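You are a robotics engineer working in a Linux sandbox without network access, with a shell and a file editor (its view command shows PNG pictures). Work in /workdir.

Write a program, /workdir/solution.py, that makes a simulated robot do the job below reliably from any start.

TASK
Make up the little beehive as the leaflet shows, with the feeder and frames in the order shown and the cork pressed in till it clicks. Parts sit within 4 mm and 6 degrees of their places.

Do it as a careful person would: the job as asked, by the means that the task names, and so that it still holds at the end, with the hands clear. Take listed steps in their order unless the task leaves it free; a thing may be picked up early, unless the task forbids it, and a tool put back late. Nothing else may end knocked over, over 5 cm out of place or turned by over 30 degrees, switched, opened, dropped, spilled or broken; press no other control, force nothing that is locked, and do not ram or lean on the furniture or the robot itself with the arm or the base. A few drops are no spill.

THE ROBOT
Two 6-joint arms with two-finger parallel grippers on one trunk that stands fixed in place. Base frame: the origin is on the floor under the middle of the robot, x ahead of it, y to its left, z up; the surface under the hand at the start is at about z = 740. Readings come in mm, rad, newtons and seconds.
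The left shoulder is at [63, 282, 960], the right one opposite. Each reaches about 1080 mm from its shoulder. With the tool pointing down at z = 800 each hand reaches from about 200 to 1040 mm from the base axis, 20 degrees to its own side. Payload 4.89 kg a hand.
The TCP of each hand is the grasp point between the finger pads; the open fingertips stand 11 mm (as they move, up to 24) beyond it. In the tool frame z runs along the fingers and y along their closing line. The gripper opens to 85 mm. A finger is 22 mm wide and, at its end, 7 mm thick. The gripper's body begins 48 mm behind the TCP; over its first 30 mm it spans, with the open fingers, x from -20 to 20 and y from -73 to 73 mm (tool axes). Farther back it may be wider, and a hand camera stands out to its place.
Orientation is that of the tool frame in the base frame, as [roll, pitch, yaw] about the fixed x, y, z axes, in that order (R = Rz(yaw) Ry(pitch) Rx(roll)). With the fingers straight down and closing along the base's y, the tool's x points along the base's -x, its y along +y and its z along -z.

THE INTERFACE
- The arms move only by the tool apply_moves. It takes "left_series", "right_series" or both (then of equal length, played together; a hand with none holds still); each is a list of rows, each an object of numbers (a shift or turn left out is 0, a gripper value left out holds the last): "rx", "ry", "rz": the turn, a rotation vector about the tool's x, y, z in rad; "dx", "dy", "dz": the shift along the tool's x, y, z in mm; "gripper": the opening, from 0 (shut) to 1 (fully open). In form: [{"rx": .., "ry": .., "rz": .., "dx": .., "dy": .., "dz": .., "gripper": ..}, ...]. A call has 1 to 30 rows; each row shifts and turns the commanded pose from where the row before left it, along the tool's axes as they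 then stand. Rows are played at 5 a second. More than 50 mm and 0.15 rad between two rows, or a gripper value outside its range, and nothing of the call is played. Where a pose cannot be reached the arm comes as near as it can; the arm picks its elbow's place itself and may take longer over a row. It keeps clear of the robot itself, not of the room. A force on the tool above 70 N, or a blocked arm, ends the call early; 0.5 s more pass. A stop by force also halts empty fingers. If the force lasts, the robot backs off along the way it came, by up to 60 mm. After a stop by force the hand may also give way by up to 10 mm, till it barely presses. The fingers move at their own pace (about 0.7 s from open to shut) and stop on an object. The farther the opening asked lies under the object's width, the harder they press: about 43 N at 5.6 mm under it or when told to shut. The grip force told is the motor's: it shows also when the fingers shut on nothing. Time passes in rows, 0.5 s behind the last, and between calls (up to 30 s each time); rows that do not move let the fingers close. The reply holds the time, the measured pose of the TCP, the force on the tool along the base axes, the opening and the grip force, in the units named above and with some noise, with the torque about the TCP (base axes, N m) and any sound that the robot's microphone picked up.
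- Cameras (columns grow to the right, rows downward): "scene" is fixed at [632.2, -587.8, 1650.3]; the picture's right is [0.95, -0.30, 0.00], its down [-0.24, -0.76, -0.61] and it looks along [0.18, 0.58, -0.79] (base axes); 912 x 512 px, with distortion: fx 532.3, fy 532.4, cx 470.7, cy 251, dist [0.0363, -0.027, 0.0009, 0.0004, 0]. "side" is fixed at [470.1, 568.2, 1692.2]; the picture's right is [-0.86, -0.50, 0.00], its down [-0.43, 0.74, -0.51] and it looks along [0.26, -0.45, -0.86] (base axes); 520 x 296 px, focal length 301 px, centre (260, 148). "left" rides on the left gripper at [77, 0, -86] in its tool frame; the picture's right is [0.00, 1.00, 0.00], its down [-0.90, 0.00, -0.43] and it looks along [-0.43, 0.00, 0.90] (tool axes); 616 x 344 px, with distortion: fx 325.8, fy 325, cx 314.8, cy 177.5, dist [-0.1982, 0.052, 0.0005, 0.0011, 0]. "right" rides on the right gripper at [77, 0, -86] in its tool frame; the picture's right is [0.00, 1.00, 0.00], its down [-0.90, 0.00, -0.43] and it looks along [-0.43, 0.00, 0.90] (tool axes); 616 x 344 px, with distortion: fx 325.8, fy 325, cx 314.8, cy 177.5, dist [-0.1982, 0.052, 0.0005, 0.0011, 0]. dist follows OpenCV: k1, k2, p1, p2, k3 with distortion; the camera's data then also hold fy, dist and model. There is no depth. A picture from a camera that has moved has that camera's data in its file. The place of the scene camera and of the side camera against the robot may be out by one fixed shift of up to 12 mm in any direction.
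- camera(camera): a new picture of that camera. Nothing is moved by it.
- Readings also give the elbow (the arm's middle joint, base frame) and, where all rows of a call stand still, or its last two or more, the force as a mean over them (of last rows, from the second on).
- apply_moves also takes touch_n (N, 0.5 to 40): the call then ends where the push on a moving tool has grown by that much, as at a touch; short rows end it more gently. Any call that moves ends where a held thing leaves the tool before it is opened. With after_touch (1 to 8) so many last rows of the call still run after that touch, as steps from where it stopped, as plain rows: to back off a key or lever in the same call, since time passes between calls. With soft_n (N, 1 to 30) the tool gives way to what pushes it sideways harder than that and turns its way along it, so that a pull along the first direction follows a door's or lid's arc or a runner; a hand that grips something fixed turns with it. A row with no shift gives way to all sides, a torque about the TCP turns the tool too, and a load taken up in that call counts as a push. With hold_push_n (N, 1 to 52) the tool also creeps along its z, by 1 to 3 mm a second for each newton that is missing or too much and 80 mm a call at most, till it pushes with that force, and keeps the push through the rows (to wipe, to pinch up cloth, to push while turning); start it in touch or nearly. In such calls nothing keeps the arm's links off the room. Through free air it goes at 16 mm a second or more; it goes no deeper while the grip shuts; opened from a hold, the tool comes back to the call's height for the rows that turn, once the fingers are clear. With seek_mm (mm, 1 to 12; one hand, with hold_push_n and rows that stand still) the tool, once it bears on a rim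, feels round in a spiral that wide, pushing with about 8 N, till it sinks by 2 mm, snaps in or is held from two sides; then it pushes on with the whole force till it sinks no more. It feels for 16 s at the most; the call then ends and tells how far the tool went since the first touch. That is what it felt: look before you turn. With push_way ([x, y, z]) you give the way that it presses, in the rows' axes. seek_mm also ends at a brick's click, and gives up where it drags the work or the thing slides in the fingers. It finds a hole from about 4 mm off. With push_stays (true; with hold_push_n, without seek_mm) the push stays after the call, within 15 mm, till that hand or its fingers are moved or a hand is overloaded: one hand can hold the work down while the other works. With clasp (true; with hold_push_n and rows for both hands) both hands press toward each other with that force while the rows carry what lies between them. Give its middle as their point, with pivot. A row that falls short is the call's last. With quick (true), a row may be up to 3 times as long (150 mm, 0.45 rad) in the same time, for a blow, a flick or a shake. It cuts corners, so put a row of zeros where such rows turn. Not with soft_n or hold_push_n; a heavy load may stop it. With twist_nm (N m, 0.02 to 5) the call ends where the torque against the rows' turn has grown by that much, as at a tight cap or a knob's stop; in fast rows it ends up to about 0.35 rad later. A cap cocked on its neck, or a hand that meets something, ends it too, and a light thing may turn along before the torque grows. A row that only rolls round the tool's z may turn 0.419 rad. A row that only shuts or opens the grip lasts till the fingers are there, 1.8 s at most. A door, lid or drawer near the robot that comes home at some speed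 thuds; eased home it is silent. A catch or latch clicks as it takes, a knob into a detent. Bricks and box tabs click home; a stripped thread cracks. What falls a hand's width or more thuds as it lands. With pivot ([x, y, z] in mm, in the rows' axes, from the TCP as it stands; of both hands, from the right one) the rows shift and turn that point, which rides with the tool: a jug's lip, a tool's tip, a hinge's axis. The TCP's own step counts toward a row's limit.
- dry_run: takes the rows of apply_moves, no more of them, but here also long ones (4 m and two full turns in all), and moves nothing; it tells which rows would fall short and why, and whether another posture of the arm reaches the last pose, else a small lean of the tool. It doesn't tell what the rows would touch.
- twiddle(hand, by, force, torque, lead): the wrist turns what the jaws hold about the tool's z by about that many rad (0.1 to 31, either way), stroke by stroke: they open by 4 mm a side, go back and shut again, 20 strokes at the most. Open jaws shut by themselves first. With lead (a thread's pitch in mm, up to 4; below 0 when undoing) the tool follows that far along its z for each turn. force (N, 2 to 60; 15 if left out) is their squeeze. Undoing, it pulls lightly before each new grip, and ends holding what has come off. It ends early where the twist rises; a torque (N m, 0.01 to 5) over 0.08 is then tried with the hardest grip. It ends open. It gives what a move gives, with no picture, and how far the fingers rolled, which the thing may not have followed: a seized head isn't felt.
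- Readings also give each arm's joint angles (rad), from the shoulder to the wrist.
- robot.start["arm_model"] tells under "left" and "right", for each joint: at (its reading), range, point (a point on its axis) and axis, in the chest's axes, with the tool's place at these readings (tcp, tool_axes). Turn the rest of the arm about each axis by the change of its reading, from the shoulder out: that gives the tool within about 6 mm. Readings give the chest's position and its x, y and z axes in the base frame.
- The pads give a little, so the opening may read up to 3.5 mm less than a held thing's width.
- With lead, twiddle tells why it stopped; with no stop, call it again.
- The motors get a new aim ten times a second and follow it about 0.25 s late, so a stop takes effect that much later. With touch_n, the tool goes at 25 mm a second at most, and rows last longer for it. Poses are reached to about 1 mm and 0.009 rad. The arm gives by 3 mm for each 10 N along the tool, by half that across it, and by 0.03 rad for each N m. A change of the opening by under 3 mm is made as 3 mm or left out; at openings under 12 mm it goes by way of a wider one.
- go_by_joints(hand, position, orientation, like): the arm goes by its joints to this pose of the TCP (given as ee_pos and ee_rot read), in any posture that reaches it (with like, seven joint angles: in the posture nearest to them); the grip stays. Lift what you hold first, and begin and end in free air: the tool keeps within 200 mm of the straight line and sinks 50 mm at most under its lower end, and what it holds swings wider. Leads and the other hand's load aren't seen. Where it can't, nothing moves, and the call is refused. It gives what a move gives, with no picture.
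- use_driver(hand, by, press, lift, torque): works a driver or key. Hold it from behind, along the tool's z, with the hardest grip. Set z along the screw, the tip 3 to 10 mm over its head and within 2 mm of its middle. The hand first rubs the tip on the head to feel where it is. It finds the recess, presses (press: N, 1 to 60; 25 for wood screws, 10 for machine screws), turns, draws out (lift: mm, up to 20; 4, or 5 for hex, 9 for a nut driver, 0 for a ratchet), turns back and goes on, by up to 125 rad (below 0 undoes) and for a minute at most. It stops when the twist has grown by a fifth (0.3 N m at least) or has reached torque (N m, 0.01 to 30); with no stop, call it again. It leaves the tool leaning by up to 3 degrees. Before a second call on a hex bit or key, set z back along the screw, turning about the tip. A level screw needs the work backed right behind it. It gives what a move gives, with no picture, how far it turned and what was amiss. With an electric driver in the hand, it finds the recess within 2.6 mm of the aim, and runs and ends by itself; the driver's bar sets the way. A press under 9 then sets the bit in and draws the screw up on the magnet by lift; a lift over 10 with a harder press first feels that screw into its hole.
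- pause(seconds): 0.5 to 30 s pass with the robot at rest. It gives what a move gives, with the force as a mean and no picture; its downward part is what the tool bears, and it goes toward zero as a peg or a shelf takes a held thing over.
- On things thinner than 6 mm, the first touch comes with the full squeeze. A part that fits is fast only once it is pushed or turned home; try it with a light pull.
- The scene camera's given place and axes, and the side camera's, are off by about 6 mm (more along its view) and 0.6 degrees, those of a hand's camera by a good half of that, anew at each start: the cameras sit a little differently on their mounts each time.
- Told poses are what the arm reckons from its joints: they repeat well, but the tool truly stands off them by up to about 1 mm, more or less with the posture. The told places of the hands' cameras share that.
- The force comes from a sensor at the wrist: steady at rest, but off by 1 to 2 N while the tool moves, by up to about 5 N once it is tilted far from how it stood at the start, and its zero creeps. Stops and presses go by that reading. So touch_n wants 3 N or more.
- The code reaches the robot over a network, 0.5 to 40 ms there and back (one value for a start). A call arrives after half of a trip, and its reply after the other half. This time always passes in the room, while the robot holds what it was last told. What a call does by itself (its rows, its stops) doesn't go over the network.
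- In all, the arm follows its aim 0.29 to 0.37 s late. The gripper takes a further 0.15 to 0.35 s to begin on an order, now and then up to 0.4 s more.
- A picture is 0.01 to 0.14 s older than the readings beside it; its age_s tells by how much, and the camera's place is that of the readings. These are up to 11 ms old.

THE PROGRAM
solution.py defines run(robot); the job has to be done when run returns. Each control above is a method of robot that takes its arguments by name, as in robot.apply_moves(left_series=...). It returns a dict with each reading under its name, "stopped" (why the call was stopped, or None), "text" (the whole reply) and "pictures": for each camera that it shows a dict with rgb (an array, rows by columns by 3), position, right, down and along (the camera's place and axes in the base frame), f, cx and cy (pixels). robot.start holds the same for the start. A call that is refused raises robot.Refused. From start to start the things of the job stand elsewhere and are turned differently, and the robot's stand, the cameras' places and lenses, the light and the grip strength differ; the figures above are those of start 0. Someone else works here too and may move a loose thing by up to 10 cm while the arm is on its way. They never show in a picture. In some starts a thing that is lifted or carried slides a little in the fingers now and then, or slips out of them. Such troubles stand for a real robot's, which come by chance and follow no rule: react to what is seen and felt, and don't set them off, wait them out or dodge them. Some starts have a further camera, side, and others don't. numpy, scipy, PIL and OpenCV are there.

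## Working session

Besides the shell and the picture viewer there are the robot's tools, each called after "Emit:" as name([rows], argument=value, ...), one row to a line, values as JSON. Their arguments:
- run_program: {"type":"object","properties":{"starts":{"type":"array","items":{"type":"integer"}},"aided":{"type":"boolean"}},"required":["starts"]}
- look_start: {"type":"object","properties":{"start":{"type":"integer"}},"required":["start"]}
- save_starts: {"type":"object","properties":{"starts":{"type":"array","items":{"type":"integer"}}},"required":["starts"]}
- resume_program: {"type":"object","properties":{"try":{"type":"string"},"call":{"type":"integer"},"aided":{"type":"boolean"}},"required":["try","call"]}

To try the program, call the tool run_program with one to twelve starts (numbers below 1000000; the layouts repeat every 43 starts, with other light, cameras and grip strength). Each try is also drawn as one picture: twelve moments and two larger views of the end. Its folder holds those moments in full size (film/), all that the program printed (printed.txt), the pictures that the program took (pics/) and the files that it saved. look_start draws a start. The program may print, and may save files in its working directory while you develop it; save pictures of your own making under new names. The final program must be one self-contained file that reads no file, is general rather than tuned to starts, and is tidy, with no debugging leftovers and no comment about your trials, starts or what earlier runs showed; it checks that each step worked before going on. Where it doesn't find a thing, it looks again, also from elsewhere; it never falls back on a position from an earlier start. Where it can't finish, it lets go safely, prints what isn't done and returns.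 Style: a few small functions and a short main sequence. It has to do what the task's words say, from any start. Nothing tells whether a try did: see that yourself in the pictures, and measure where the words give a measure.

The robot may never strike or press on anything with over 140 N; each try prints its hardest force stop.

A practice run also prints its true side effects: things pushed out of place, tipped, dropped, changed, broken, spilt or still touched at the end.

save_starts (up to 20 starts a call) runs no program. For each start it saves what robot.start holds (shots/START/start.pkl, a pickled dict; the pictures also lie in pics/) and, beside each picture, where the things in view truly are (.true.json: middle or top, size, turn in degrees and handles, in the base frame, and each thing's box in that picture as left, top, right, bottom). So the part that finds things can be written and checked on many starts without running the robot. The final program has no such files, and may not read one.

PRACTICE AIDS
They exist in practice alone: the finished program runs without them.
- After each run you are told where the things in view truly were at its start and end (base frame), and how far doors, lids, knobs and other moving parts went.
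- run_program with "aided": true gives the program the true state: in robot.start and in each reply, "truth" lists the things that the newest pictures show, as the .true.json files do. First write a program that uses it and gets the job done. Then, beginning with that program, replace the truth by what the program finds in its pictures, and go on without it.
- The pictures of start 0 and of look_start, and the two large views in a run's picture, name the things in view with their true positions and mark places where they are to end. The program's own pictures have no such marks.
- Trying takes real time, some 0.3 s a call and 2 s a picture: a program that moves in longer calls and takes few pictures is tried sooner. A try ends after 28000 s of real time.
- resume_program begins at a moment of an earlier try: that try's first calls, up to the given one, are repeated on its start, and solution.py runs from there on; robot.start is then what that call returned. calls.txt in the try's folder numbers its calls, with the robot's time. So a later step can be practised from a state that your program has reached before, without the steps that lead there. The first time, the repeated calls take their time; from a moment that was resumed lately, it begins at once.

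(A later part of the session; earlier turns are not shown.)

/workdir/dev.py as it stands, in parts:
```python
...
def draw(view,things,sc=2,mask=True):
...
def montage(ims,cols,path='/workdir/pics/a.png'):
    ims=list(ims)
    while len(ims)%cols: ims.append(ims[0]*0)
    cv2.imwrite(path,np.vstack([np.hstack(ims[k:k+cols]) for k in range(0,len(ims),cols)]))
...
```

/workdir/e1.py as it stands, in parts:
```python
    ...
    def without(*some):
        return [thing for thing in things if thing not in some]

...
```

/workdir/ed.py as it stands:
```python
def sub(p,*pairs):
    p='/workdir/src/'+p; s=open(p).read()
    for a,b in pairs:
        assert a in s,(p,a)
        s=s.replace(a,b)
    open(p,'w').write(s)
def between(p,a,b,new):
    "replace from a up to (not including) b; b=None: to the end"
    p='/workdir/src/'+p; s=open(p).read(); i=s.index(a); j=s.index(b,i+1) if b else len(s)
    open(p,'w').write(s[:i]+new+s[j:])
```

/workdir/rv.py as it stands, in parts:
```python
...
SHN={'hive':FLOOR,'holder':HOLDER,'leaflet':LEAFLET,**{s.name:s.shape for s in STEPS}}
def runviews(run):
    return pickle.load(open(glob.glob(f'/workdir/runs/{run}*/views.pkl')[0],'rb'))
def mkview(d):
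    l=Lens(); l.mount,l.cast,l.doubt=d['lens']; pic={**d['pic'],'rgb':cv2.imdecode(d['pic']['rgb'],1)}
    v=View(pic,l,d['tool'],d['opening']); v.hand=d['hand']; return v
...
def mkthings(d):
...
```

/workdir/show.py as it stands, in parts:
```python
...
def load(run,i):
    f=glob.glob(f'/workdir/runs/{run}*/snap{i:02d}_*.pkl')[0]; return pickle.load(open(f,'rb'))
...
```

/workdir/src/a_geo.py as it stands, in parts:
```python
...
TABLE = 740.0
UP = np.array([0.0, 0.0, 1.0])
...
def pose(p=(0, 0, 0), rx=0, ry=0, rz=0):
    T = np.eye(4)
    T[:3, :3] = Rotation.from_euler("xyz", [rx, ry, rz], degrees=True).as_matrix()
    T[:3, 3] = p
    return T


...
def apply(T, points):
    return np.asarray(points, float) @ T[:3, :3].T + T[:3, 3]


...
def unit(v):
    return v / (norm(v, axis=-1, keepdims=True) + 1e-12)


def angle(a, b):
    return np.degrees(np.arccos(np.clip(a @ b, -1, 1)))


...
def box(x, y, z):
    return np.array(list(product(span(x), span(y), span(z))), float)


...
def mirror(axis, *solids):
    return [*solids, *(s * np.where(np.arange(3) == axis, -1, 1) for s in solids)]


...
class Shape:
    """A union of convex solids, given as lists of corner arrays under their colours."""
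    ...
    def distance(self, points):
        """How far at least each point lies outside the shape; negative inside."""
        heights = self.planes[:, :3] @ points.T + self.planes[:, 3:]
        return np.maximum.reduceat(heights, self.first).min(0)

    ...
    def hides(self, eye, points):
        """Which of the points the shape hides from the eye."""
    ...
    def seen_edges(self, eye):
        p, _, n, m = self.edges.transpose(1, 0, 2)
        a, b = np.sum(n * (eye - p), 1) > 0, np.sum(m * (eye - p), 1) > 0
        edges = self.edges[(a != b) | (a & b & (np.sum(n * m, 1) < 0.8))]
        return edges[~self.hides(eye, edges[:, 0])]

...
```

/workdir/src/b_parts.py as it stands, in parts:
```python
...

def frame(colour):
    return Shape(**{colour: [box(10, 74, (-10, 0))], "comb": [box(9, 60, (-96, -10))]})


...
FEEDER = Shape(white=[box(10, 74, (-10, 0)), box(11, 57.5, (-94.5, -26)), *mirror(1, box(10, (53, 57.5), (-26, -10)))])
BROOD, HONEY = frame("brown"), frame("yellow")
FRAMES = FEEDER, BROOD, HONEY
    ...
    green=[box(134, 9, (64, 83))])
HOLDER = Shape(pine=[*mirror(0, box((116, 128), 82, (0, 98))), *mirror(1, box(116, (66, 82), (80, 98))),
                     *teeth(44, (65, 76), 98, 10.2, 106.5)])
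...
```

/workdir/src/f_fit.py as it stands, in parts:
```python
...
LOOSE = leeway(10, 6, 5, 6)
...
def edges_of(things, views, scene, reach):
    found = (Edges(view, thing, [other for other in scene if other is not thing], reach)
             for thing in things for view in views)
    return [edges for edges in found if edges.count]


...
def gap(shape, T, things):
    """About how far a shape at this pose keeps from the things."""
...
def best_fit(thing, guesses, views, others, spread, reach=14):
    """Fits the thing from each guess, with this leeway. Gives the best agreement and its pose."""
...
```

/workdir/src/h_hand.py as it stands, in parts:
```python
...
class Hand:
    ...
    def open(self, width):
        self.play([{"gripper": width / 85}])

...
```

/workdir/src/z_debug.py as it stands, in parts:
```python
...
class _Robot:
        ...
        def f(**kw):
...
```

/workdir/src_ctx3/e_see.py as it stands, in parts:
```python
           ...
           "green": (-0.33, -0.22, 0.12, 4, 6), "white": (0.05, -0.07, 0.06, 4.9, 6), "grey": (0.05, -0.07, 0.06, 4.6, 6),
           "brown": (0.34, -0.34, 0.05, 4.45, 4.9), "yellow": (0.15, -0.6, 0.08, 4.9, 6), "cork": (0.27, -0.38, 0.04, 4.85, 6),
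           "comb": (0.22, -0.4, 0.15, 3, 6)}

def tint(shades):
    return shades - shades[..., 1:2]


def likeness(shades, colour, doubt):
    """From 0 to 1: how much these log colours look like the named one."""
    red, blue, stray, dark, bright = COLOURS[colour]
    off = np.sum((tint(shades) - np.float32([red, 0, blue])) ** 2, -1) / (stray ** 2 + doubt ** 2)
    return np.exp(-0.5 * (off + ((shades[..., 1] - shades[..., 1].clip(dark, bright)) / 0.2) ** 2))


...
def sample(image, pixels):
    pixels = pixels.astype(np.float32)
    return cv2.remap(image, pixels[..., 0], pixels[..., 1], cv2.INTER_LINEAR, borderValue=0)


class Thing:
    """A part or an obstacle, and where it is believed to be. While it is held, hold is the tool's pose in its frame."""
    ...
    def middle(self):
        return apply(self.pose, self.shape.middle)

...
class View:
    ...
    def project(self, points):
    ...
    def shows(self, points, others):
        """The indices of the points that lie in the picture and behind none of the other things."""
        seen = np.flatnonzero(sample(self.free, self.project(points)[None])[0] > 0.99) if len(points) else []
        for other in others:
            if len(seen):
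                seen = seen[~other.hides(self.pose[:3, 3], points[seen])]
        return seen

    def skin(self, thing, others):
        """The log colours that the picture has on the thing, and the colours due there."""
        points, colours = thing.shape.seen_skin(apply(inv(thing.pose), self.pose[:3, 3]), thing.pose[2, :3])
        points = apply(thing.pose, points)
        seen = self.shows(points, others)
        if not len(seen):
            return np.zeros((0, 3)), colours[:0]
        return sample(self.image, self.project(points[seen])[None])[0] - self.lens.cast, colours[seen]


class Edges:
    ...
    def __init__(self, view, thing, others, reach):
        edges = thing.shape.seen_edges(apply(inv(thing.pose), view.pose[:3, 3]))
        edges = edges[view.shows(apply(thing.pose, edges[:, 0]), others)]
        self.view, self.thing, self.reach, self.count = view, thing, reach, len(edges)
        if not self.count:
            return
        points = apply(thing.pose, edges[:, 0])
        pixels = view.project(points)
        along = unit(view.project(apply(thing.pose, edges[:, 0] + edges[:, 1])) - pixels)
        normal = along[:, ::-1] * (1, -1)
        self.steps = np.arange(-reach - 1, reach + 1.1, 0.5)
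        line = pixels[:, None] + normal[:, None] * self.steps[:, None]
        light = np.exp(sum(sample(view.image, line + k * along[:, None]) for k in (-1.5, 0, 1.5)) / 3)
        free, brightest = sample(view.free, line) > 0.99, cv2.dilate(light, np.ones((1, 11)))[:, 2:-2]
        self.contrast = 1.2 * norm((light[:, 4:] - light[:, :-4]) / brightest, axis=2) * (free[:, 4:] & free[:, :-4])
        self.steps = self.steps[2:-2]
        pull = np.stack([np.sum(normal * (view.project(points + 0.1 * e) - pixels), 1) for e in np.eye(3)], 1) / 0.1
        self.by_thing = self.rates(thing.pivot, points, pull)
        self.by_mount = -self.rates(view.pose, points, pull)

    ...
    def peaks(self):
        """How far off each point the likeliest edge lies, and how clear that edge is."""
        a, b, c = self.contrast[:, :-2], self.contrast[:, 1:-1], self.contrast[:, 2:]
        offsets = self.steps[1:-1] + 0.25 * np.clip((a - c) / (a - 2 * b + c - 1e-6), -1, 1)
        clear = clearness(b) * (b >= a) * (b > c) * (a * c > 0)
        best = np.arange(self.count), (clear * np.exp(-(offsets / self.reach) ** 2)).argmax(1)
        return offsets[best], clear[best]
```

```bash
cd /workdir && cat > vol.py <<'E'
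from rv import *
class Space:
    """The pictures laid into space: how edges run through each cell, and how like a shape's colours it looks."""
    CELL = 6.0
    PAIRS = np.array([(0, 0), (1, 1), (2, 2), (0, 1), (0, 2), (1, 2)]).T

    def __init__(self, shape, views, things, low, high):
        self.shape, self.low = shape, low
        grid = np.stack(np.meshgrid(*(np.arange(a, b, self.CELL) for a, b in zip(low, high)), indexing="ij"), -1).astype(np.float32)
        self.size = np.array(grid.shape[:3])
        cells, coarse = grid.reshape(-1, 3), grid[1::3, 1::3, 1::3]
        self.cells = cells
        total, weight = np.zeros((len(cells), 7), np.float32), np.full(len(cells), W0, np.float32)
        for view in views:
            seen = np.zeros(coarse.shape[:3], bool)
            seen.flat[view.shows(coarse.reshape(-1, 3), things)] = True
            seen = np.flatnonzero(seen[np.ix_(*(np.minimum(np.arange(n) // 3, m - 1) for n, m in zip(self.size, seen.shape)))])
            total[seen] += self.traits(view, cells[seen])
            weight[seen] += 1
        total /= weight[:, None]
        self.inside = np.zeros(len(cells), bool)
        for thing in things:
            near = np.flatnonzero(norm(cells - thing.middle, axis=1) < thing.shape.radius + 5)
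            for part in np.array_split(near, len(near) // 20000 + 1):
                self.inside[part] |= thing.shape.distance(apply(inv(thing.pose), cells[part])) < 2
        total[self.inside] = 0
        total[self.inside, 6] = -2
        rim = np.ones(self.size, bool); rim[1:-1, 1:-1, 1:-1] = False
        total[rim.ravel()] = 0
        total.reshape(*self.size, 7)[:, :, 0, 6] = -2
        self.total = total

    def traits(self, view, cells):
        eye = view.pose
        shades = cv2.GaussianBlur(view.image, (0, 0), SG)
        dy, dx = np.gradient(shades, axis=(0, 1))
        xx, yy, xy = (cv2.GaussianBlur((a * b).sum(2), (0, 0), SB) for a, b in ((dx, dx), (dy, dy), (dx, dy)))
        free = cv2.erode(view.free, np.ones((7, 7)))
        like = np.max([likeness(view.image - view.lens.cast, c, view.lens.doubt + DB) for c in self.shape.solids], 0)
        maps = np.dstack([(xx - yy) / (xx + yy + C0) * free, 2 * xy / (xx + yy + C0) * free, cv2.GaussianBlur(like, (0, 0), 1.5)]).astype(np.float32)
        pixels = view.project(cells).round().astype(int).clip(0, np.array(maps.shape[1::-1]) - 1)
        a, b, like = maps[pixels[:, 1], pixels[:, 0]].T
        q = apply(inv(eye), cells)
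        u, v = (unit(eye[:3, k] - eye[:3, 2] * (q[:, k] / q[:, 2])[:, None]) for k in (0, 1))
        i, j = self.PAIRS
        return np.c_[-(a[:, None] * (u[:, i] * u[:, j] - v[:, i] * v[:, j]) + b[:, None] * (u[:, i] * v[:, j] + v[:, i] * u[:, j])), like]

    def at(self, R, t, points):
        cells = ((np.einsum("nij,pj->npi", R, points, optimize=True) + t[:, None] - self.low) / self.CELL + 0.5).astype(np.int32).clip(0, self.size - 1)
        return (cells[..., 0] * self.size[1] + cells[..., 1]) * self.size[2] + cells[..., 2]

    def scores(self, R, t):
        edges = self.shape.edges[::len(self.shape.edges) // NE + 1]
        skin = self.shape.skin[::len(self.shape.skin) // 30 + 1]
        runs = np.einsum("nij,pj->npi", R, edges[:, 1], optimize=True).astype(np.float32)
        i, j = self.PAIRS
        lined = np.einsum("npk,npk->n", self.total[self.at(R, t, edges[:, 0] - self.shape.middle), :6], runs[..., i] * runs[..., j] * np.float32([1, 1, 1, 2, 2, 2])) / len(edges)
        like = self.total[self.at(R, t, skin[:, 0] - 3 * skin[:, 1] - self.shape.middle), 6].mean(1)
        return lined.clip(0) * like

    def search(self, count):
        chance, shape = np.random.default_rng(0), self.shape
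        strength = norm(self.total[:, :6], axis=1) * self.total[:, 6].clip(0)
        top = np.argsort(-strength)[:40000]
        values, vectors = np.linalg.eigh(self.total[top][:, [[0, 3, 4], [3, 1, 5], [4, 5, 2]]])
        odds = (values[:, 2].clip(0) * self.total[top, 6]).astype(float) ** PW
        Rs, ts, ss = [], [], []
        for _ in range(NB):
            k = chance.choice(len(top), 10000, p=odds / odds.sum())
            edges = shape.edges[chance.integers(len(shape.edges), size=len(k))]
            def frames(d):
                e = unit(np.cross(d, chance.normal(size=d.shape)))
                return np.stack([d, e, np.cross(d, e)], -1)
            R = frames(vectors[k, :, 2] * chance.choice((-1, 1), (len(k), 1))) @ frames(edges[:, 1]).transpose(0, 2, 1)
            t = self.cells[top[k]] - np.einsum("nij,nj->ni", R, edges[:, 0] - shape.middle)
            Rs.append(R); ts.append(t); ss.append(self.scores(R, t))
        R, t, s = map(np.concatenate, (Rs, ts, ss))
        for keep, spread in ((3000, 10), (1500, 8), (800, 6), (400, 4), (200, 3), (100, 2)):
            best = np.argsort(-s)
            key = np.c_[t / 25, abs(R[:, 2]) * 3, R[:, 2, 2]].round()[best]
            best = best[np.sort(np.unique(key, axis=0, return_index=True)[1])[:keep]]
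            R, t, s = R[best], t[best], s[best]
            for _ in range(20):
                R2 = Rotation.from_rotvec(chance.normal(size=t.shape) * spread * chance.random((len(t), 1)) / shape.radius * 1.3).as_matrix() @ R
                t2 = t + chance.normal(size=t.shape) * spread * chance.random((len(t), 1))
                s2 = self.scores(R2, t2); up = s2 > s
                R[up], t[up], s[up] = R2[up], t2[up], s2[up]
        out = []
        for k in np.argsort(-s)[:count]:
            T = np.eye(4); T[:3, :3], T[:3, 3] = R[k], t[k]
            out.append((s[k], T @ pose(-shape.middle)))
        return out
W0=1.5; SG=0.8; SB=1.5; DB=0.03; C0=0.002; NE=70; NB=20; PW=2
E
cat > t26.py <<'E'
import vol
from vol import *
for a in sys.argv[1:]:
    if '=' in a: setattr(vol,a.split('=')[0],eval(a.split('=')[1]))
D=runviews('015_start3')
CASES=[('feeder',range(34,40),(673,-225),(897,-43,785),146),('brood frame',range(43,49),(582,-157),(586,-109,906),37),('brood frame',range(52,58),(594,-83),(544,-21,788),0),('honey frame',range(61,67),(673,28),(732,106,860),47),('crown board',range(71,77),(568,-228),(512,-358,831),45),('cork',range(80,86),(583,-157),(595,-161,777),0),('roof',range(89,95),(597,-184),(822,-350,782),180)]
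ims=[]; extra=[]
for name,ns,at,c,tilt in CASES:
    V=[mkview(D[n]) for n in ns]; th=mkthings(D[ns[0]])+[e for e in extra if not(e.name=='crown board' and name=='roof')]; part=Thing(name,SHN[name])
    t0=time.time(); S=Space(part.shape,V,th,np.r_[np.array(at)-(250,350),TABLE-6],np.r_[np.array(at)+350,TABLE+280]); t1=time.time()
    C=S.search(12); t2=time.time()
    F=[best_fit(part,[T],V,th,LOOSE) for s,T in C]; t3=time.time()
    print(name,c,tilt,f'{t1-t0:.0f}s {t2-t1:.0f}s {t3-t2:.0f}s')
    print('   ',' | '.join(f"{s*100:.1f} d{norm(apply(T,part.shape.middle)-c):.0f} t{angle(T[:3,2],UP):.0f}>{f[0]:.2f}"+(f" d{norm(apply(f[1],part.shape.middle)-c):.0f} t{angle(f[1][:3,2],UP):.0f}" if f[0] else '') for (s,T),f in list(zip(C,F))[:8]),flush=True)
    b=max(F,key=lambda f:f[0])
    if b[0]:
        part.pose=b[1]; ims+=[draw(V[k],[part],0.8) for k in (0,2,4)]
        if norm(part.middle-c)<15: extra.append(part)
montage(ims,3)
E
python t26.py
```

```text
feeder (897, -43, 785) 146 1s 2s 1s
    26.8 d6 t148>0.77 d1 t142 | 26.5 d11 t142>0.77 d1 t142 | 26.5 d16 t147>0.78 d1 t142 | 26.0 d2 t143>0.78 d1 t142 | 25.9 d9 t134>0.75 d1 t138 | 25.4 d17 t131>0.74 d1 t137 | 25.3 d23 t156>0.78 d1 t142 | 24.5 d13 t148>0.77 d1 t142
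brood frame (586, -109, 906) 37 1s 2s 1s
    19.2 d246 t134>0.00 | 18.7 d248 t134>0.64 d244 t135 | 17.9 d257 t138>0.61 d260 t135 | 17.7 d240 t132>0.00 | 17.6 d218 t131>0.60 d234 t134 | 17.5 d244 t165>0.00 | 17.4 d216 t133>0.59 d250 t133 | 17.3 d215 t131>0.61 d243 t132
brood frame (544, -21, 788) 0 1s 2s 1s
    21.0 d153 t136>0.00 | 20.8 d171 t138>0.57 d179 t140 | 20.6 d154 t138>0.57 d158 t140 | 20.6 d185 t141>0.00 | 20.6 d151 t136>0.53 d147 t136 | 20.3 d164 t138>0.57 d166 t135 | 20.3 d173 t141>0.00 | 20.1 d145 t135>0.00
honey frame (732, 106, 860) 47 1s 3s 1s
    20.8 d122 t156>0.00 | 20.5 d119 t149>0.00 | 20.3 d124 t149>0.00 | 20.3 d118 t148>0.00 | 20.2 d108 t150>0.54 d108 t148 | 20.1 d121 t151>0.00 | 20.0 d129 t150>0.00 | 19.9 d120 t152>0.00
crown board (512, -358, 831) 45 1s 3s 1s
    13.7 d8 t44>0.78 d1 t45 | 13.6 d4 t136>0.76 d3 t135 | 12.8 d12 t44>0.67 d13 t45 | 12.6 d8 t135>0.76 d3 t135 | 10.8 d23 t136>0.68 d14 t135 | 10.4 d24 t136>0.67 d15 t135 | 10.4 d25 t135>0.64 d15 t135 | 10.3 d23 t137>0.64 d13 t135
cork (595, -161, 777) 0 1s 2s 1s
    5.3 d267 t99>0.20 d271 t105 | 5.2 d272 t99>0.21 d275 t95 | 5.2 d270 t67>0.21 d268 t66 | 5.2 d317 t67>0.26 d320 t64 | 5.2 d279 t114>0.18 d278 t113 | 5.2 d270 t66>0.22 d277 t63 | 5.2 d263 t103>0.00 | 5.1 d280 t64>0.23 d276 t75
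roof (822, -350, 782) 180 1s 3s 1s
    18.7 d5 t178>0.73 d2 t180 | 17.3 d13 t171>0.75 d1 t180 | 16.8 d38 t1>0.54 d47 t5 | 16.8 d11 t168>0.74 d1 t180 | 16.4 d56 t4>0.52 d58 t4 | 16.1 d26 t8>0.57 d27 t10 | 16.0 d22 t179>0.75 d1 t180 | 15.8 d18 t173>0.75 d1 t180
```

View /workdir/pics/a.png

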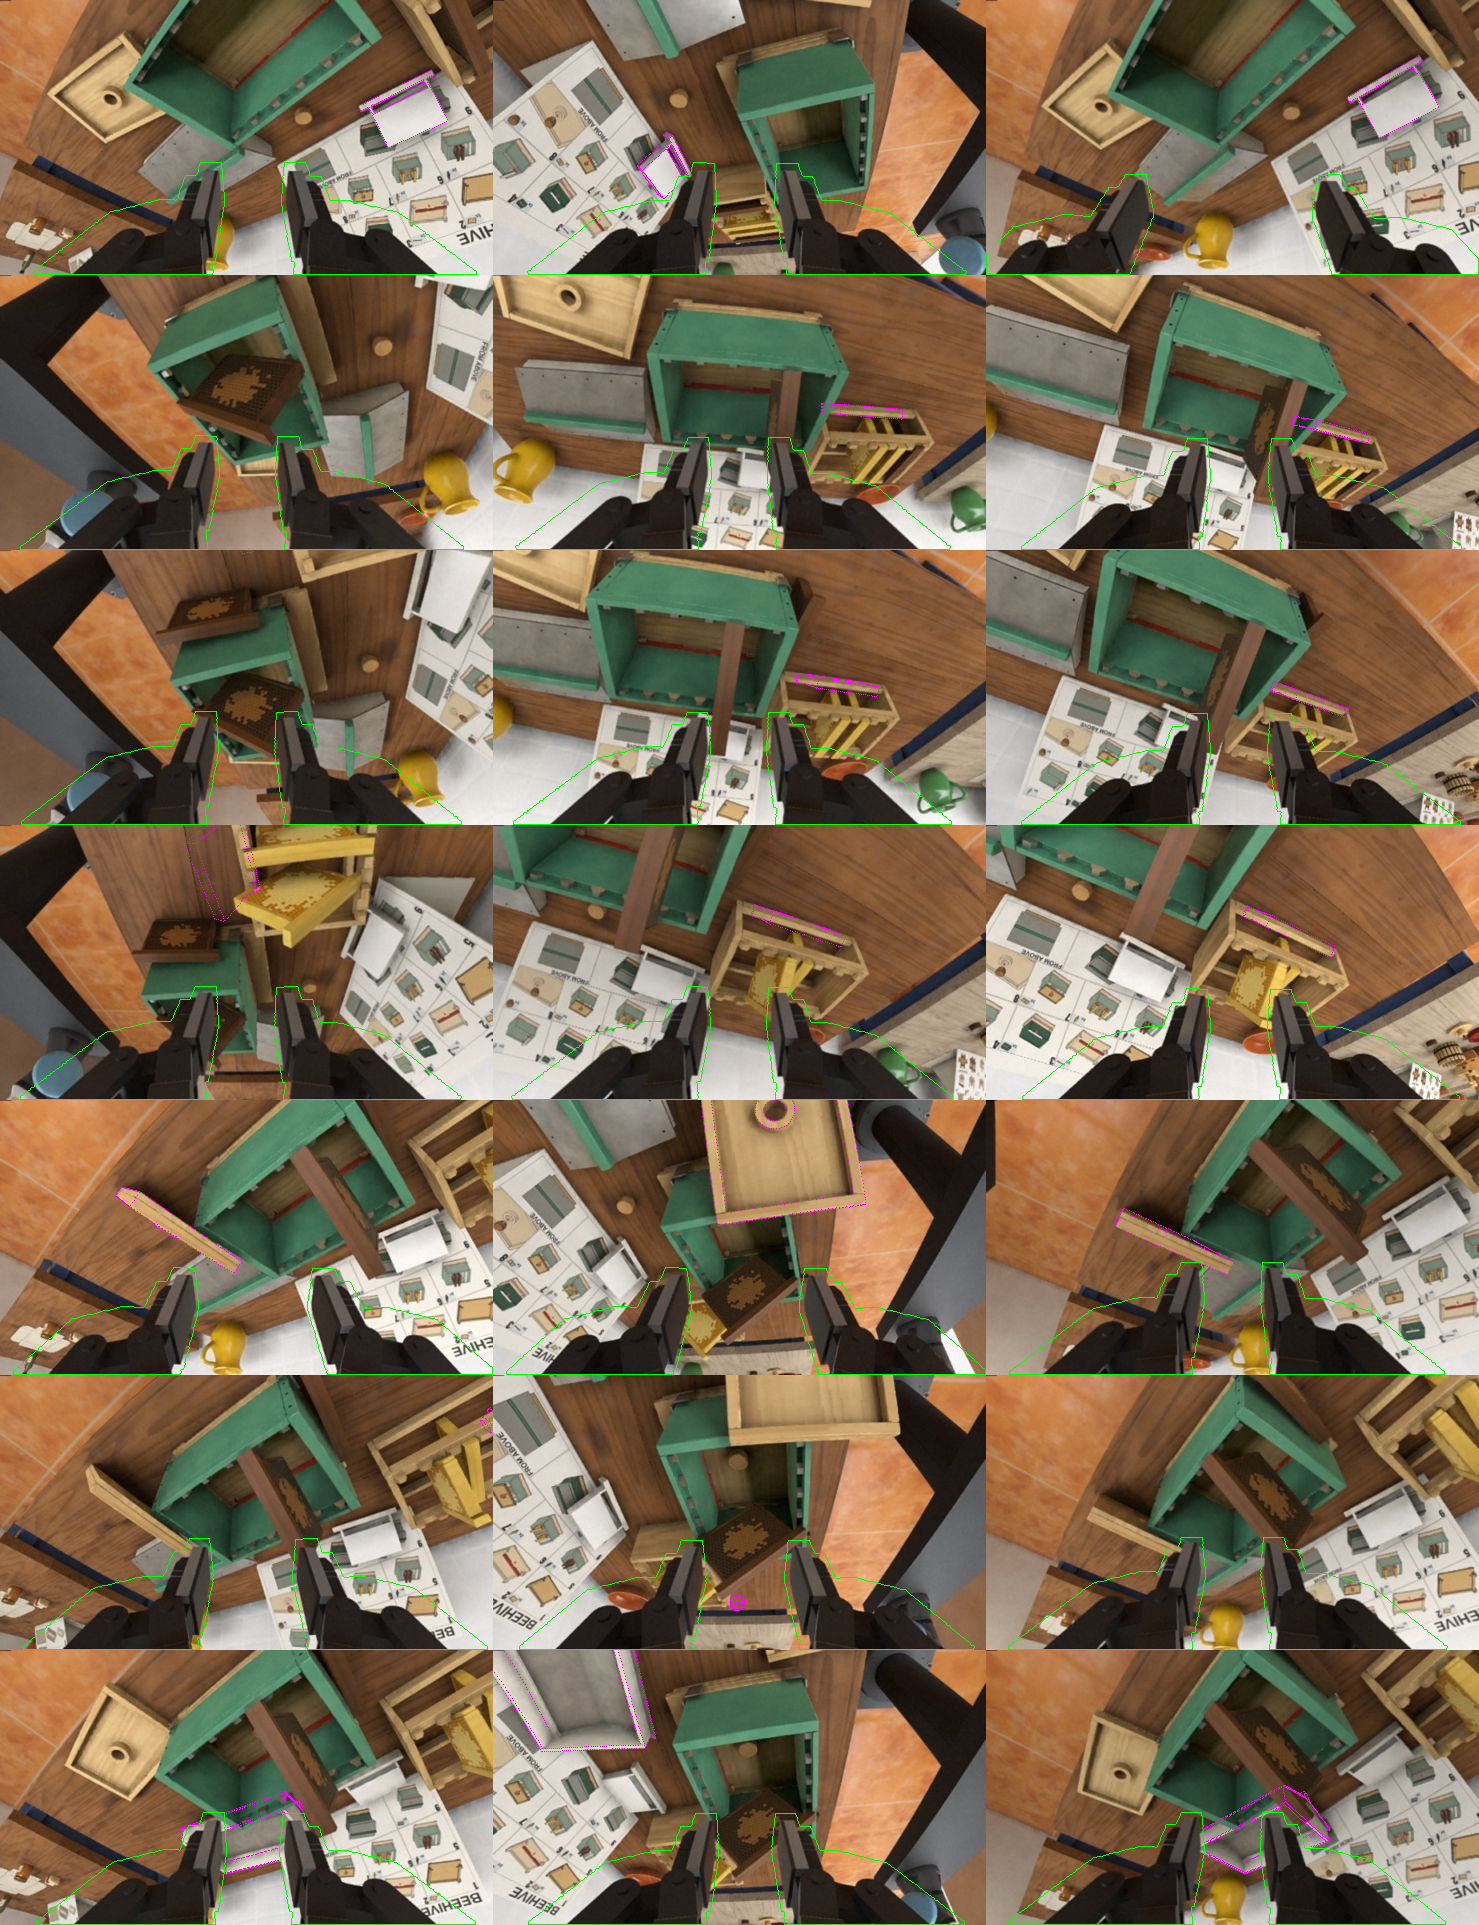

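```bash
cd /workdir && cat > t27.py <<'E'
from vol import *
D=runviews('015_start3')
CASES=[('brood frame',range(43,49),(586,-109,906),37),('brood frame',range(52,58),(544,-21,788),0),('honey frame',range(61,67),(732,106,860),47)]
ims=[]; out=[]
for name,ns,c,tilt in CASES:
    V=[mkview(D[n]) for n in ns]; th=mkthings(D[ns[0]]); part=Thing(name,SHN[name])
    G=[pose(c,rx=sg*tilt,rz=y)@pose(-part.shape.middle) for y in range(0,180,10) for sg in (1,-1)]
    F=[best_fit(part,[T],V,th,LOOSE) for T in G]; F=[f for f in F if f[0] and norm(apply(f[1],part.shape.middle)-c)<12]
    s,part.pose=max(F,key=lambda f:f[0]); print(name,round(s,2),(part.middle-c).round(1),angle(part.pose[:3,2],UP).round(),gap(part.shape,part.pose,th)); out.append(part.pose)
    ims+=[draw(V[k],[part],0.8) for k in (0,2,5)]
    for label,P in (('border',[(9*s,y,z) for s in(1,-1) for y,z in [(y,-92) for y in range(-55,56,5)]+[(y,z) for y in(-56,56) for z in range(-90,-12,5)]]),('cells',[(9*s,y,z) for s in(1,-1) for y in(-46,-42,42,46) for z in range(-80,-20,3)]),('centre',[(9*s,y,z) for s in(1,-1) for y in range(-15,16,5) for z in range(-62,-40,3)]),('top',[(x,y,0) for x in(-5,0,5) for y in range(-65,66,5)])):
        o=[]
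        for v in V:
            p=np.array(P,float); e=apply(inv(part.pose),v.pose[:3,3]); p=p[~part.shape.hides(e,p)]
            if label!='top' and abs(unit(e)[0])<.25: continue
            p=apply(part.pose,p); p=p[v.shows(p,th)]
            if len(p)>8:
                sh=sample(v.image,v.project(p)[None])[0]-v.lens.cast; o.append(f"{np.median(tint(sh)[:,0]):.2f},{np.median(tint(sh)[:,2]):.2f},{np.median(sh[:,1]):.2f}±{tint(sh)[:,2].std():.2f}")
        print('  ',label,o)
v=mkview(D[45]); P=np.array([(x,y,740.) for x in range(450,600,20) for y in range(50,300,30)]); sh=sample(v.image,v.project(P)[None])[0]-v.lens.cast
print('table',np.percentile(np.c_[tint(sh)[:,0],tint(sh)[:,2],sh[:,1]],(10,50,90),0).round(2))
pickle.dump(out,open('drop_true.pkl','wb'))
montage(ims,3)
E
python t27.py
```

```text
brood frame 0.35 [-0.2 -0.1  1. ] 37.0 0.1543753781679129
   border ['0.24,-0.33,4.07±0.04', '0.24,-0.31,4.14±0.04', '0.20,-0.27,4.29±0.04', '0.19,-0.25,4.24±0.05', '0.25,-0.32,4.06±0.04']
   cells ['0.22,-0.28,3.99±0.03', '0.20,-0.26,4.10±0.03', '0.17,-0.23,4.27±0.02', '0.14,-0.19,4.19±0.04', '0.23,-0.28,4.06±0.03']
   centre ['0.35,-0.49,4.53±0.03', '0.34,-0.48,4.56±0.03', '0.32,-0.42,4.64±0.03', '0.27,-0.40,4.54±0.03', '0.32,-0.48,4.53±0.02']
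   top ['0.32,-0.31,4.64±0.03', '0.30,-0.25,4.70±0.02', '0.27,-0.21,4.62±0.02', '0.28,-0.22,4.78±0.02', '0.28,-0.21,4.77±0.03', '0.26,-0.21,4.82±0.02']
brood frame 0.58 [ 0.7 -0.5  1.3] 0.0 3.018591999094326
   border ['0.34,-0.33,4.03±0.05', '0.31,-0.28,4.18±0.03', '0.27,-0.26,3.91±0.04', '0.28,-0.29,3.80±0.06']
   cells ['0.29,-0.28,3.98±0.03', '0.28,-0.23,4.15±0.02', '0.18,-0.19,3.77±0.02', '0.13,-0.22,3.68±0.03']
   centre ['0.40,-0.50,4.50±0.03', '0.38,-0.45,4.59±0.03']
   top ['0.28,-0.26,4.40±0.04', '0.32,-0.34,4.40±0.03', '0.32,-0.32,4.48±0.04', '0.31,-0.33,4.44±0.03', '0.32,-0.34,4.52±0.03']
honey frame 0.61 [ 0.7  0.  -0.2] 47.0 -1.2798821166792607
   border ['0.27,-0.65,4.65±0.10', '0.25,-0.55,4.75±0.12', '0.26,-0.64,4.98±0.12', '0.25,-0.66,4.76±0.08']
   cells ['0.30,-0.71,4.80±0.17', '0.26,-0.68,4.80±0.13', '0.29,-0.76,4.93±0.14', '0.31,-0.76,4.78±0.17']
   centre ['0.17,-0.53,5.15±0.01', '0.16,-0.50,5.05±0.01', '0.15,-0.51,5.22±0.01', '0.15,-0.51,5.07±0.01']
   top ['0.19,-0.61,5.06±0.03', '0.18,-0.49,5.02±0.05']
table [[ 0.32 -0.39  4.6 ]
 [ 0.33 -0.35  4.71]
 [ 0.35 -0.32  4.77]]
```

View /workdir/pics/a.png

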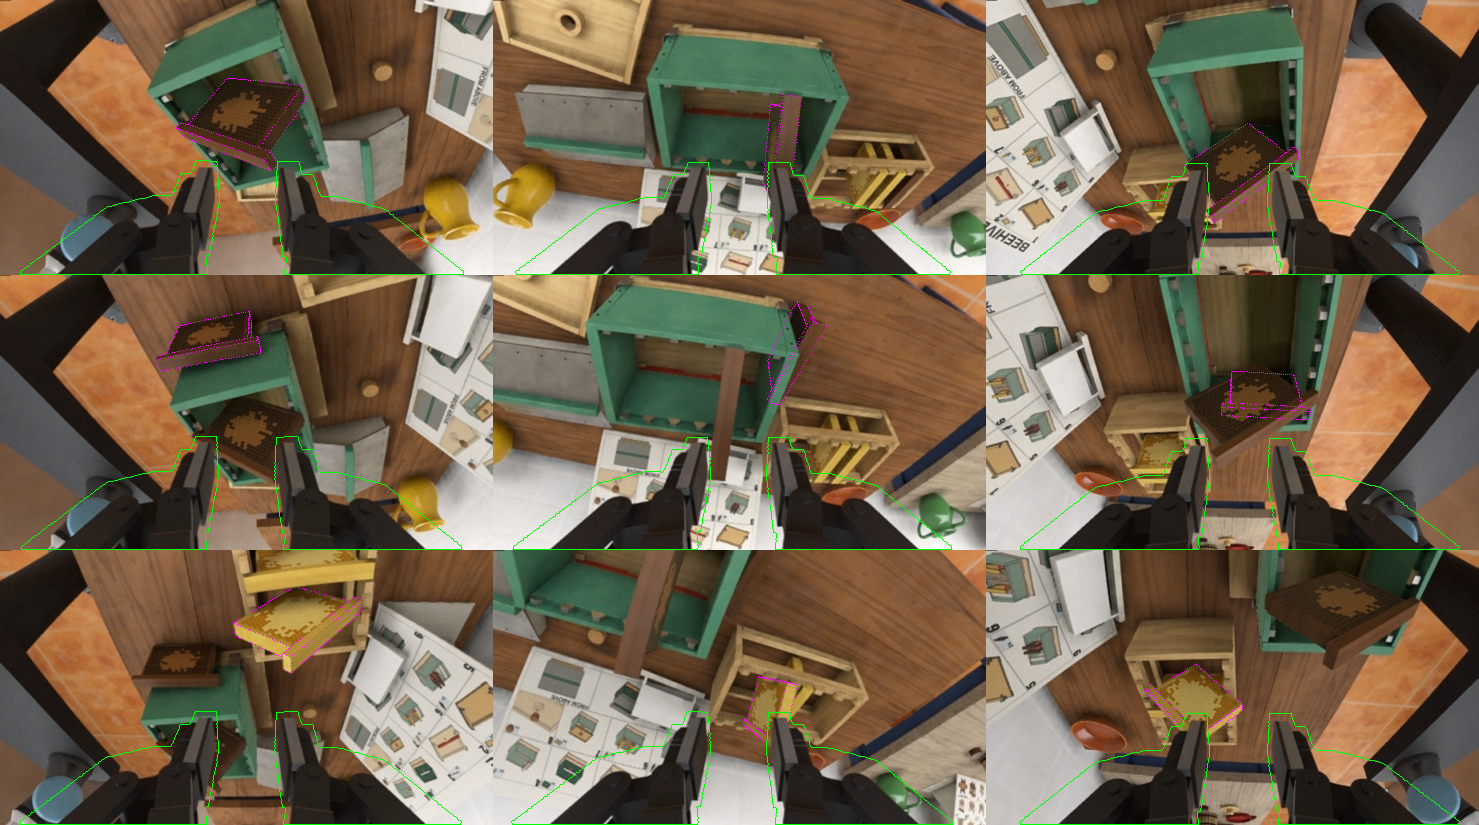

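```bash
cd /workdir && python - <<'E'
from ed import *
sub('b_parts.py',('''def frame(colour):
    return Shape(**{colour: [box(10, 74, (-10, 0))], "comb": [box(9, 60, (-96, -10))]})''','''def frame(wood, comb):
    return Shape(**{wood: [box(10, 74, (-10, 0))], comb: [box(9, 60, (-96, -10))]})'''),
('frame("brown"), frame("yellow")','frame("brown", "brood"), frame("yellow", "honey")'))
sub('e_see.py',('"brown": (0.34, -0.34, 0.05, 4.45, 4.9)','"brown": (0.32, -0.3, 0.07, 4.3, 4.9)'),
('"comb": (0.22, -0.4, 0.15, 3, 6)}','"brood": (0.25, -0.3, 0.1, 3.7, 4.4), "honey": (0.23, -0.62, 0.12, 4.6, 6)}'),
('''    def skin(self, thing, others):''','''    def without(self, things):
        """The same picture with the edges of these things masked out."""
        bare, lines = copy(self), np.zeros_like(self.free)
        for thing in things:
            points = self.edges(thing, [other for other in things if other is not thing])[:, 0]
            columns, rows = self.project(apply(thing.pose, points)).round().astype(int).T
            lines[rows, columns] = 1
        bare.free = self.free * (1 - cv2.dilate(lines, np.ones((5, 5))))
        return bare

    def edges(self, thing, others):
        edges = thing.shape.seen_edges(apply(inv(thing.pose), self.pose[:3, 3]))
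        return edges[self.shows(apply(thing.pose, edges[:, 0]), others)]

    def skin(self, thing, others):'''),
('''        edges = thing.shape.seen_edges(apply(inv(thing.pose), view.pose[:3, 3]))
        edges = edges[view.shows(apply(thing.pose, edges[:, 0]), others)]
''','''        edges = view.edges(thing, others)
'''))
s=open('vol.py').read()
s=s.replace('''        for view in views:
            seen = np.zeros''','''        for view in views:
            seen = np.zeros''').replace("total[seen] += self.traits(view, cells[seen])","total[seen] += self.traits(view.without(things), cells[seen])").replace("free = cv2.erode(view.free, np.ones((7, 7)))","free = cv2.erode(view.free, np.ones((ER, ER)))").replace("W0=1.5;","ER=3; W0=1.5;")
open('vol.py','w').write(s)
E
python t26.py
```

```text
feeder (897, -43, 785) 146 2s 2s 1s
    23.2 d9 t143>0.78 d1 t142 | 22.9 d14 t136>0.77 d1 t141 | 22.7 d8 t148>0.78 d1 t142 | 22.6 d2 t142>0.78 d1 t142 | 22.5 d8 t142>0.77 d1 t142 | 20.5 d19 t147>0.77 d1 t142 | 20.0 d11 t125>0.75 d1 t137 | 18.8 d8 t122>0.74 d1 t136
brood frame (586, -109, 906) 37 2s 3s 1s
    12.1 d232 t113>0.00 | 12.0 d235 t114>0.00 | 11.9 d257 t98>0.00 | 11.8 d262 t89>0.00 | 11.4 d256 t96>0.00 | 11.3 d255 t111>0.00 | 11.2 d232 t115>0.00 | 11.2 d260 t99>0.00
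brood frame (544, -21, 788) 0 2s 3s 1s
    14.1 d147 t90>0.00 | 14.0 d132 t110>0.00 | 13.8 d143 t103>0.00 | 13.5 d142 t99>0.00 | 13.4 d145 t104>0.00 | 13.3 d154 t128>0.00 | 13.3 d167 t93>0.00 | 12.9 d120 t114>0.00
honey frame (732, 106, 860) 47 2s 3s 1s
    5.3 d4 t48>0.75 d1 t47 | 5.1 d7 t151>0.00 | 4.9 d13 t140>0.00 | 4.8 d9 t149>0.00 | 4.7 d5 t149>0.00 | 4.5 d13 t45>0.00 | 4.4 d26 t134>0.00 | 4.4 d23 t145>0.00
crown board (512, -358, 831) 45 1s 3s 1s
    13.6 d3 t44>0.78 d1 t45 | 12.9 d4 t135>0.76 d3 t135 | 12.0 d9 t44>0.78 d1 t45 | 11.7 d2 t135>0.76 d3 t135 | 10.9 d8 t45>0.78 d1 t45 | 10.6 d12 t45>0.78 d1 t45 | 10.3 d6 t136>0.76 d3 t135 | 10.3 d13 t134>0.65 d5 t135
cork (595, -161, 777) 0 2s 3s 1s
    3.5 d338 t73>0.16 d339 t67 | 3.5 d339 t73>0.19 d346 t67 | 3.4 d257 t73>0.00 | 3.4 d257 t79>0.00 | 3.4 d340 t77>0.19 d347 t67 | 3.4 d262 t68>0.00 | 3.3 d255 t99>0.00 | 3.3 d245 t83>0.16 d246 t77
roof (822, -350, 782) 180 1s 3s 2s
    18.8 d5 t177>0.75 d1 t180 | 16.7 d17 t169>0.75 d1 t180 | 16.6 d50 t7>0.52 d57 t4 | 16.1 d18 t170>0.66 d19 t168 | 15.6 d53 t8>0.00 | 15.4 d27 t10>0.57 d27 t10 | 15.3 d20 t173>0.73 d2 t180 | 15.1 d29 t10>0.56 d25 t10
```

```bash
cd /workdir && python - <<'E'
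from rv import *
D=runviews('015_start3'); ims=[]
for n in (63,65,66,45):
    v=mkview(D[n]); th=mkthings(D[n]); h=[t for t in th if t.name=='holder'][0]
    c=(v.project(h.middle[None])[0]*3).astype(int)
    for things in ([],th):
        im=np.pad(draw(v,things,3,False),((300,300),(300,300),(0,0))); ims.append(im[c[1]+300-230:c[1]+300+190,c[0]+300-330:c[0]+300+330] if c[0]>30 else im[:420,:660])
montage(ims[:6],2)
E
```

```text
(no output)
```

View /workdir/pics/a.png

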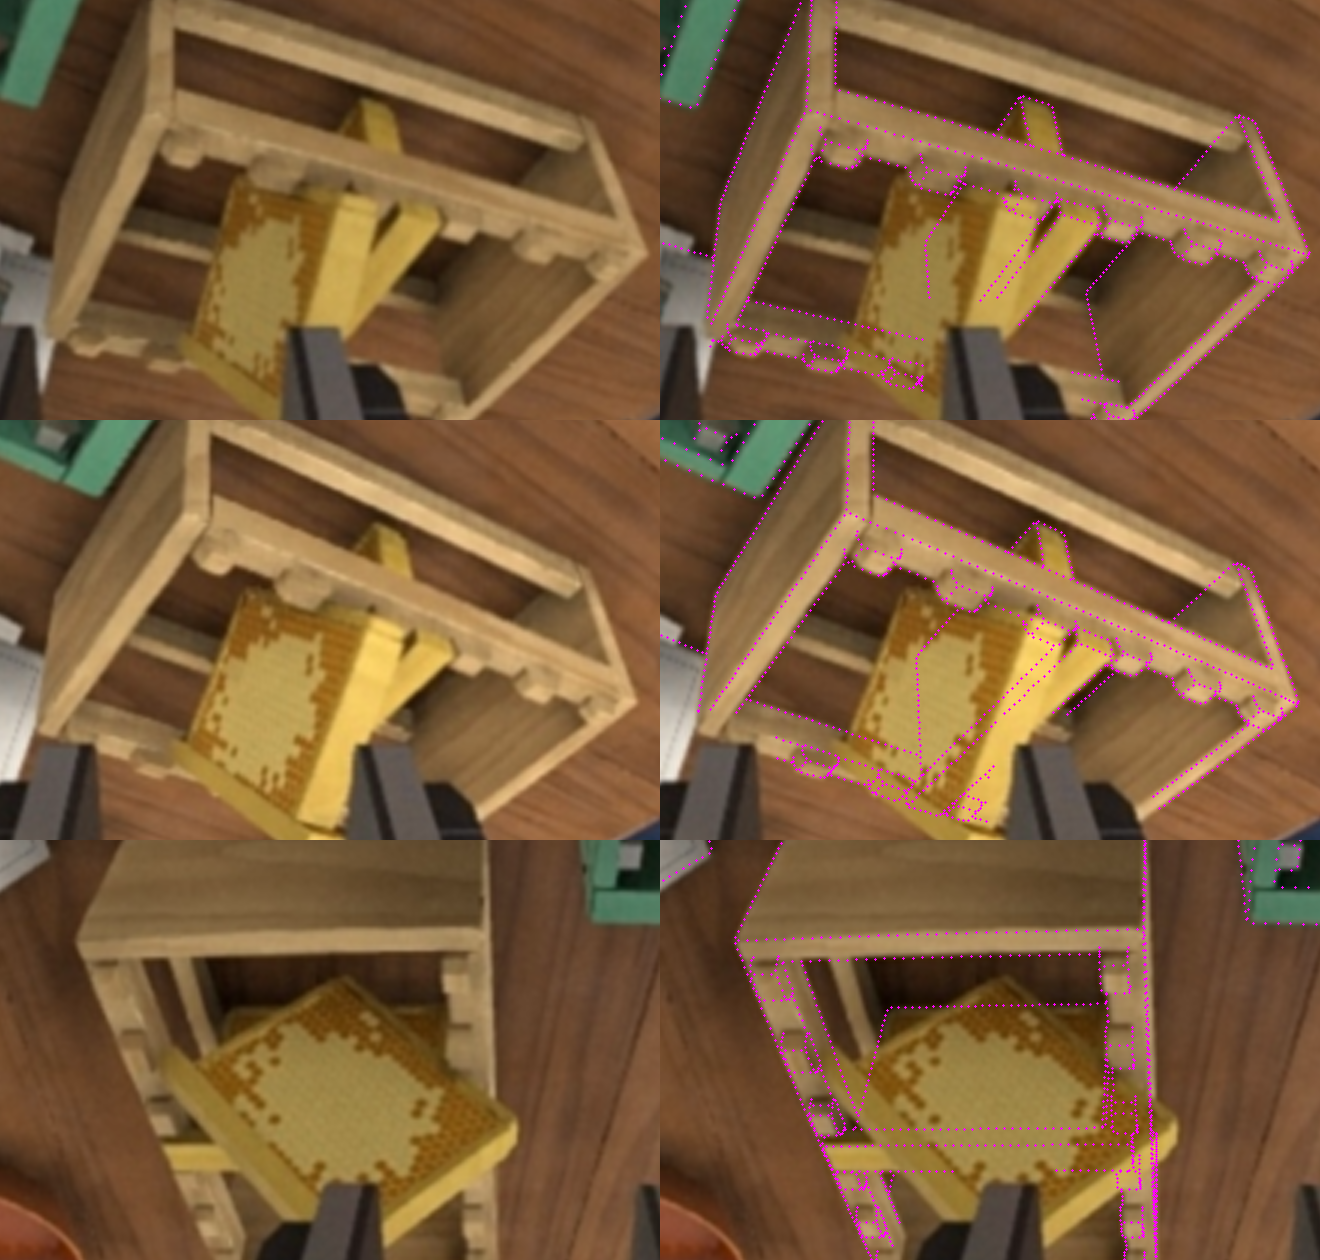

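```bash
cd /workdir && python - <<'E'
from rv import *
D=runviews('015_start3'); ns=(0,1,2,3,6,7,45,47,54,56,61,63,64,65,66)
th=mkthings(D[63]); h=[t for t in th if t.name=='holder'][0]
V=[mkview(D[n]) for n in ns]
for v in V: v.lens.mount=D[63 if v.hand=='left' else 65]['lens'][0]
res=[]
for y0,y1,z0,z1 in product((64,66,68,70,72),(78,80,82),(0,2,4,6,8),(10,12,14,16,18,20)):
    r=Thing('r',Shape(pine=mirror(1,box(116,(y0,y1),(z0,z1)))),h.pose); hits=[]
    for e in edges_of([r],V,th,3):
        o,c=e.peaks(); hits.append(c*np.exp(-(o/1.0)**2))
    res.append((np.concatenate(hits).mean().round(3),y0,y1,z0,z1))
print(sorted(res,reverse=True)[:10])
E
```

```text
[(np.float64(0.645), 70, 82, 2, 20), (np.float64(0.618), 70, 82, 0, 20), (np.float64(0.604), 70, 82, 2, 18), (np.float64(0.58), 70, 82, 0, 18), (np.float64(0.573), 70, 82, 4, 20), (np.float64(0.55), 72, 82, 0, 20), (np.float64(0.541), 72, 82, 2, 20), (np.float64(0.534), 70, 82, 4, 18), (np.float64(0.529), 68, 82, 2, 18), (np.float64(0.513), 70, 82, 6, 20)]
```

```bash
cd /workdir && python - <<'E'
from ed import *
sub('b_parts.py',('*mirror(1, box(116, (66, 82), (80, 98))),','*mirror(1, box(116, (66, 82), (80, 98)), box(116, (70, 82), (2, 19.5))),'))
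E
python - <<'E'
import re
s=open('/workdir/t26.py').read()
s=s.replace("    C=S.search(12)","    TT={586:0,544:1,732:2}.get(c[0]); TT=None if TT is None else pickle.load(open('drop_true.pkl','rb'))[TT]\n    if TT is not None: print('true score',(100*S.scores(TT[None,:3,:3],apply(TT,part.shape.middle)[None])).round(1))\n    C=S.search(12)")
open('/workdir/t26.py','w').write(s)
E
python t26.py
```

```text
feeder (897, -43, 785) 146 2s 3s 1s
    23.7 d5 t144>0.77 d1 t142 | 23.3 d8 t143>0.78 d1 t142 | 22.5 d11 t141>0.76 d1 t140 | 21.8 d17 t145>0.78 d1 t142 | 21.6 d16 t134>0.76 d1 t138 | 21.1 d18 t153>0.78 d1 t142 | 20.5 d27 t147>0.74 d5 t140 | 19.9 d10 t125>0.75 d1 t137
true score [8.5]
brood frame (586, -109, 906) 37 2s 3s 1s
    9.8 d418 t113>0.00 | 9.6 d430 t66>0.00 | 9.6 d430 t8>0.41 d450 t18 | 9.5 d438 t9>0.33 d446 t14 | 9.3 d413 t111>0.00 | 9.3 d402 t110>0.00 | 9.2 d4 t34>0.63 d1 t37 | 9.1 d412 t112>0.00
true score [8.2]
brood frame (544, -21, 788) 0 2s 3s 1s
    9.2 d367 t115>0.00 | 9.0 d368 t114>0.00 | 9.0 d195 t137>0.00 | 8.9 d364 t109>0.00 | 8.8 d142 t143>0.29 d155 t147 | 8.8 d171 t133>0.00 | 8.7 d352 t117>0.00 | 8.7 d136 t145>0.00
true score [3.8]
honey frame (732, 106, 860) 47 2s 2s 1s
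    4.5 d5 t47>0.75 d1 t47 | 4.1 d6 t48>0.75 d1 t47 | 4.0 d3 t155>0.49 d6 t151 | 4.0 d22 t129>0.00 | 3.9 d19 t143>0.00 | 3.9 d9 t143>0.00 | 3.9 d30 t136>0.00 | 3.8 d24 t138>0.00
crown board (512, -358, 831) 45 2s 3s 1s
    12.8 d3 t44>0.78 d1 t45 | 11.2 d12 t137>0.76 d3 t135 | 11.1 d9 t136>0.76 d3 t135 | 10.3 d12 t44>0.78 d1 t45 | 10.3 d13 t44>0.65 d13 t45 | 8.7 d39 t44>0.56 d34 t45 | 8.6 d24 t137>0.57 d13 t136 | 8.3 d8 t44>0.78 d1 t45
cork (595, -161, 777) 0 2s 2s 1s
    3.2 d445 t71>0.16 d440 t76 | 3.1 d333 t130>0.17 d323 t136 | 3.0 d328 t57>0.15 d315 t50 | 3.0 d361 t99>0.13 d356 t100 | 3.0 d453 t113>0.16 d435 t113 | 3.0 d328 t47>0.16 d322 t48 | 3.0 d332 t126>0.16 d325 t132 | 3.0 d335 t126>0.13 d310 t127
roof (822, -350, 782) 180 1s 3s 2s
    19.3 d6 t177>0.75 d2 t180 | 18.2 d12 t172>0.75 d2 t180 | 16.6 d17 t171>0.77 d1 t180 | 16.4 d13 t177>0.75 d2 t180 | 16.3 d53 t8>0.00 | 16.2 d16 t171>0.76 d1 t180 | 16.2 d16 t163>0.63 d19 t168 | 16.0 d26 t11>0.59 d27 t10
```

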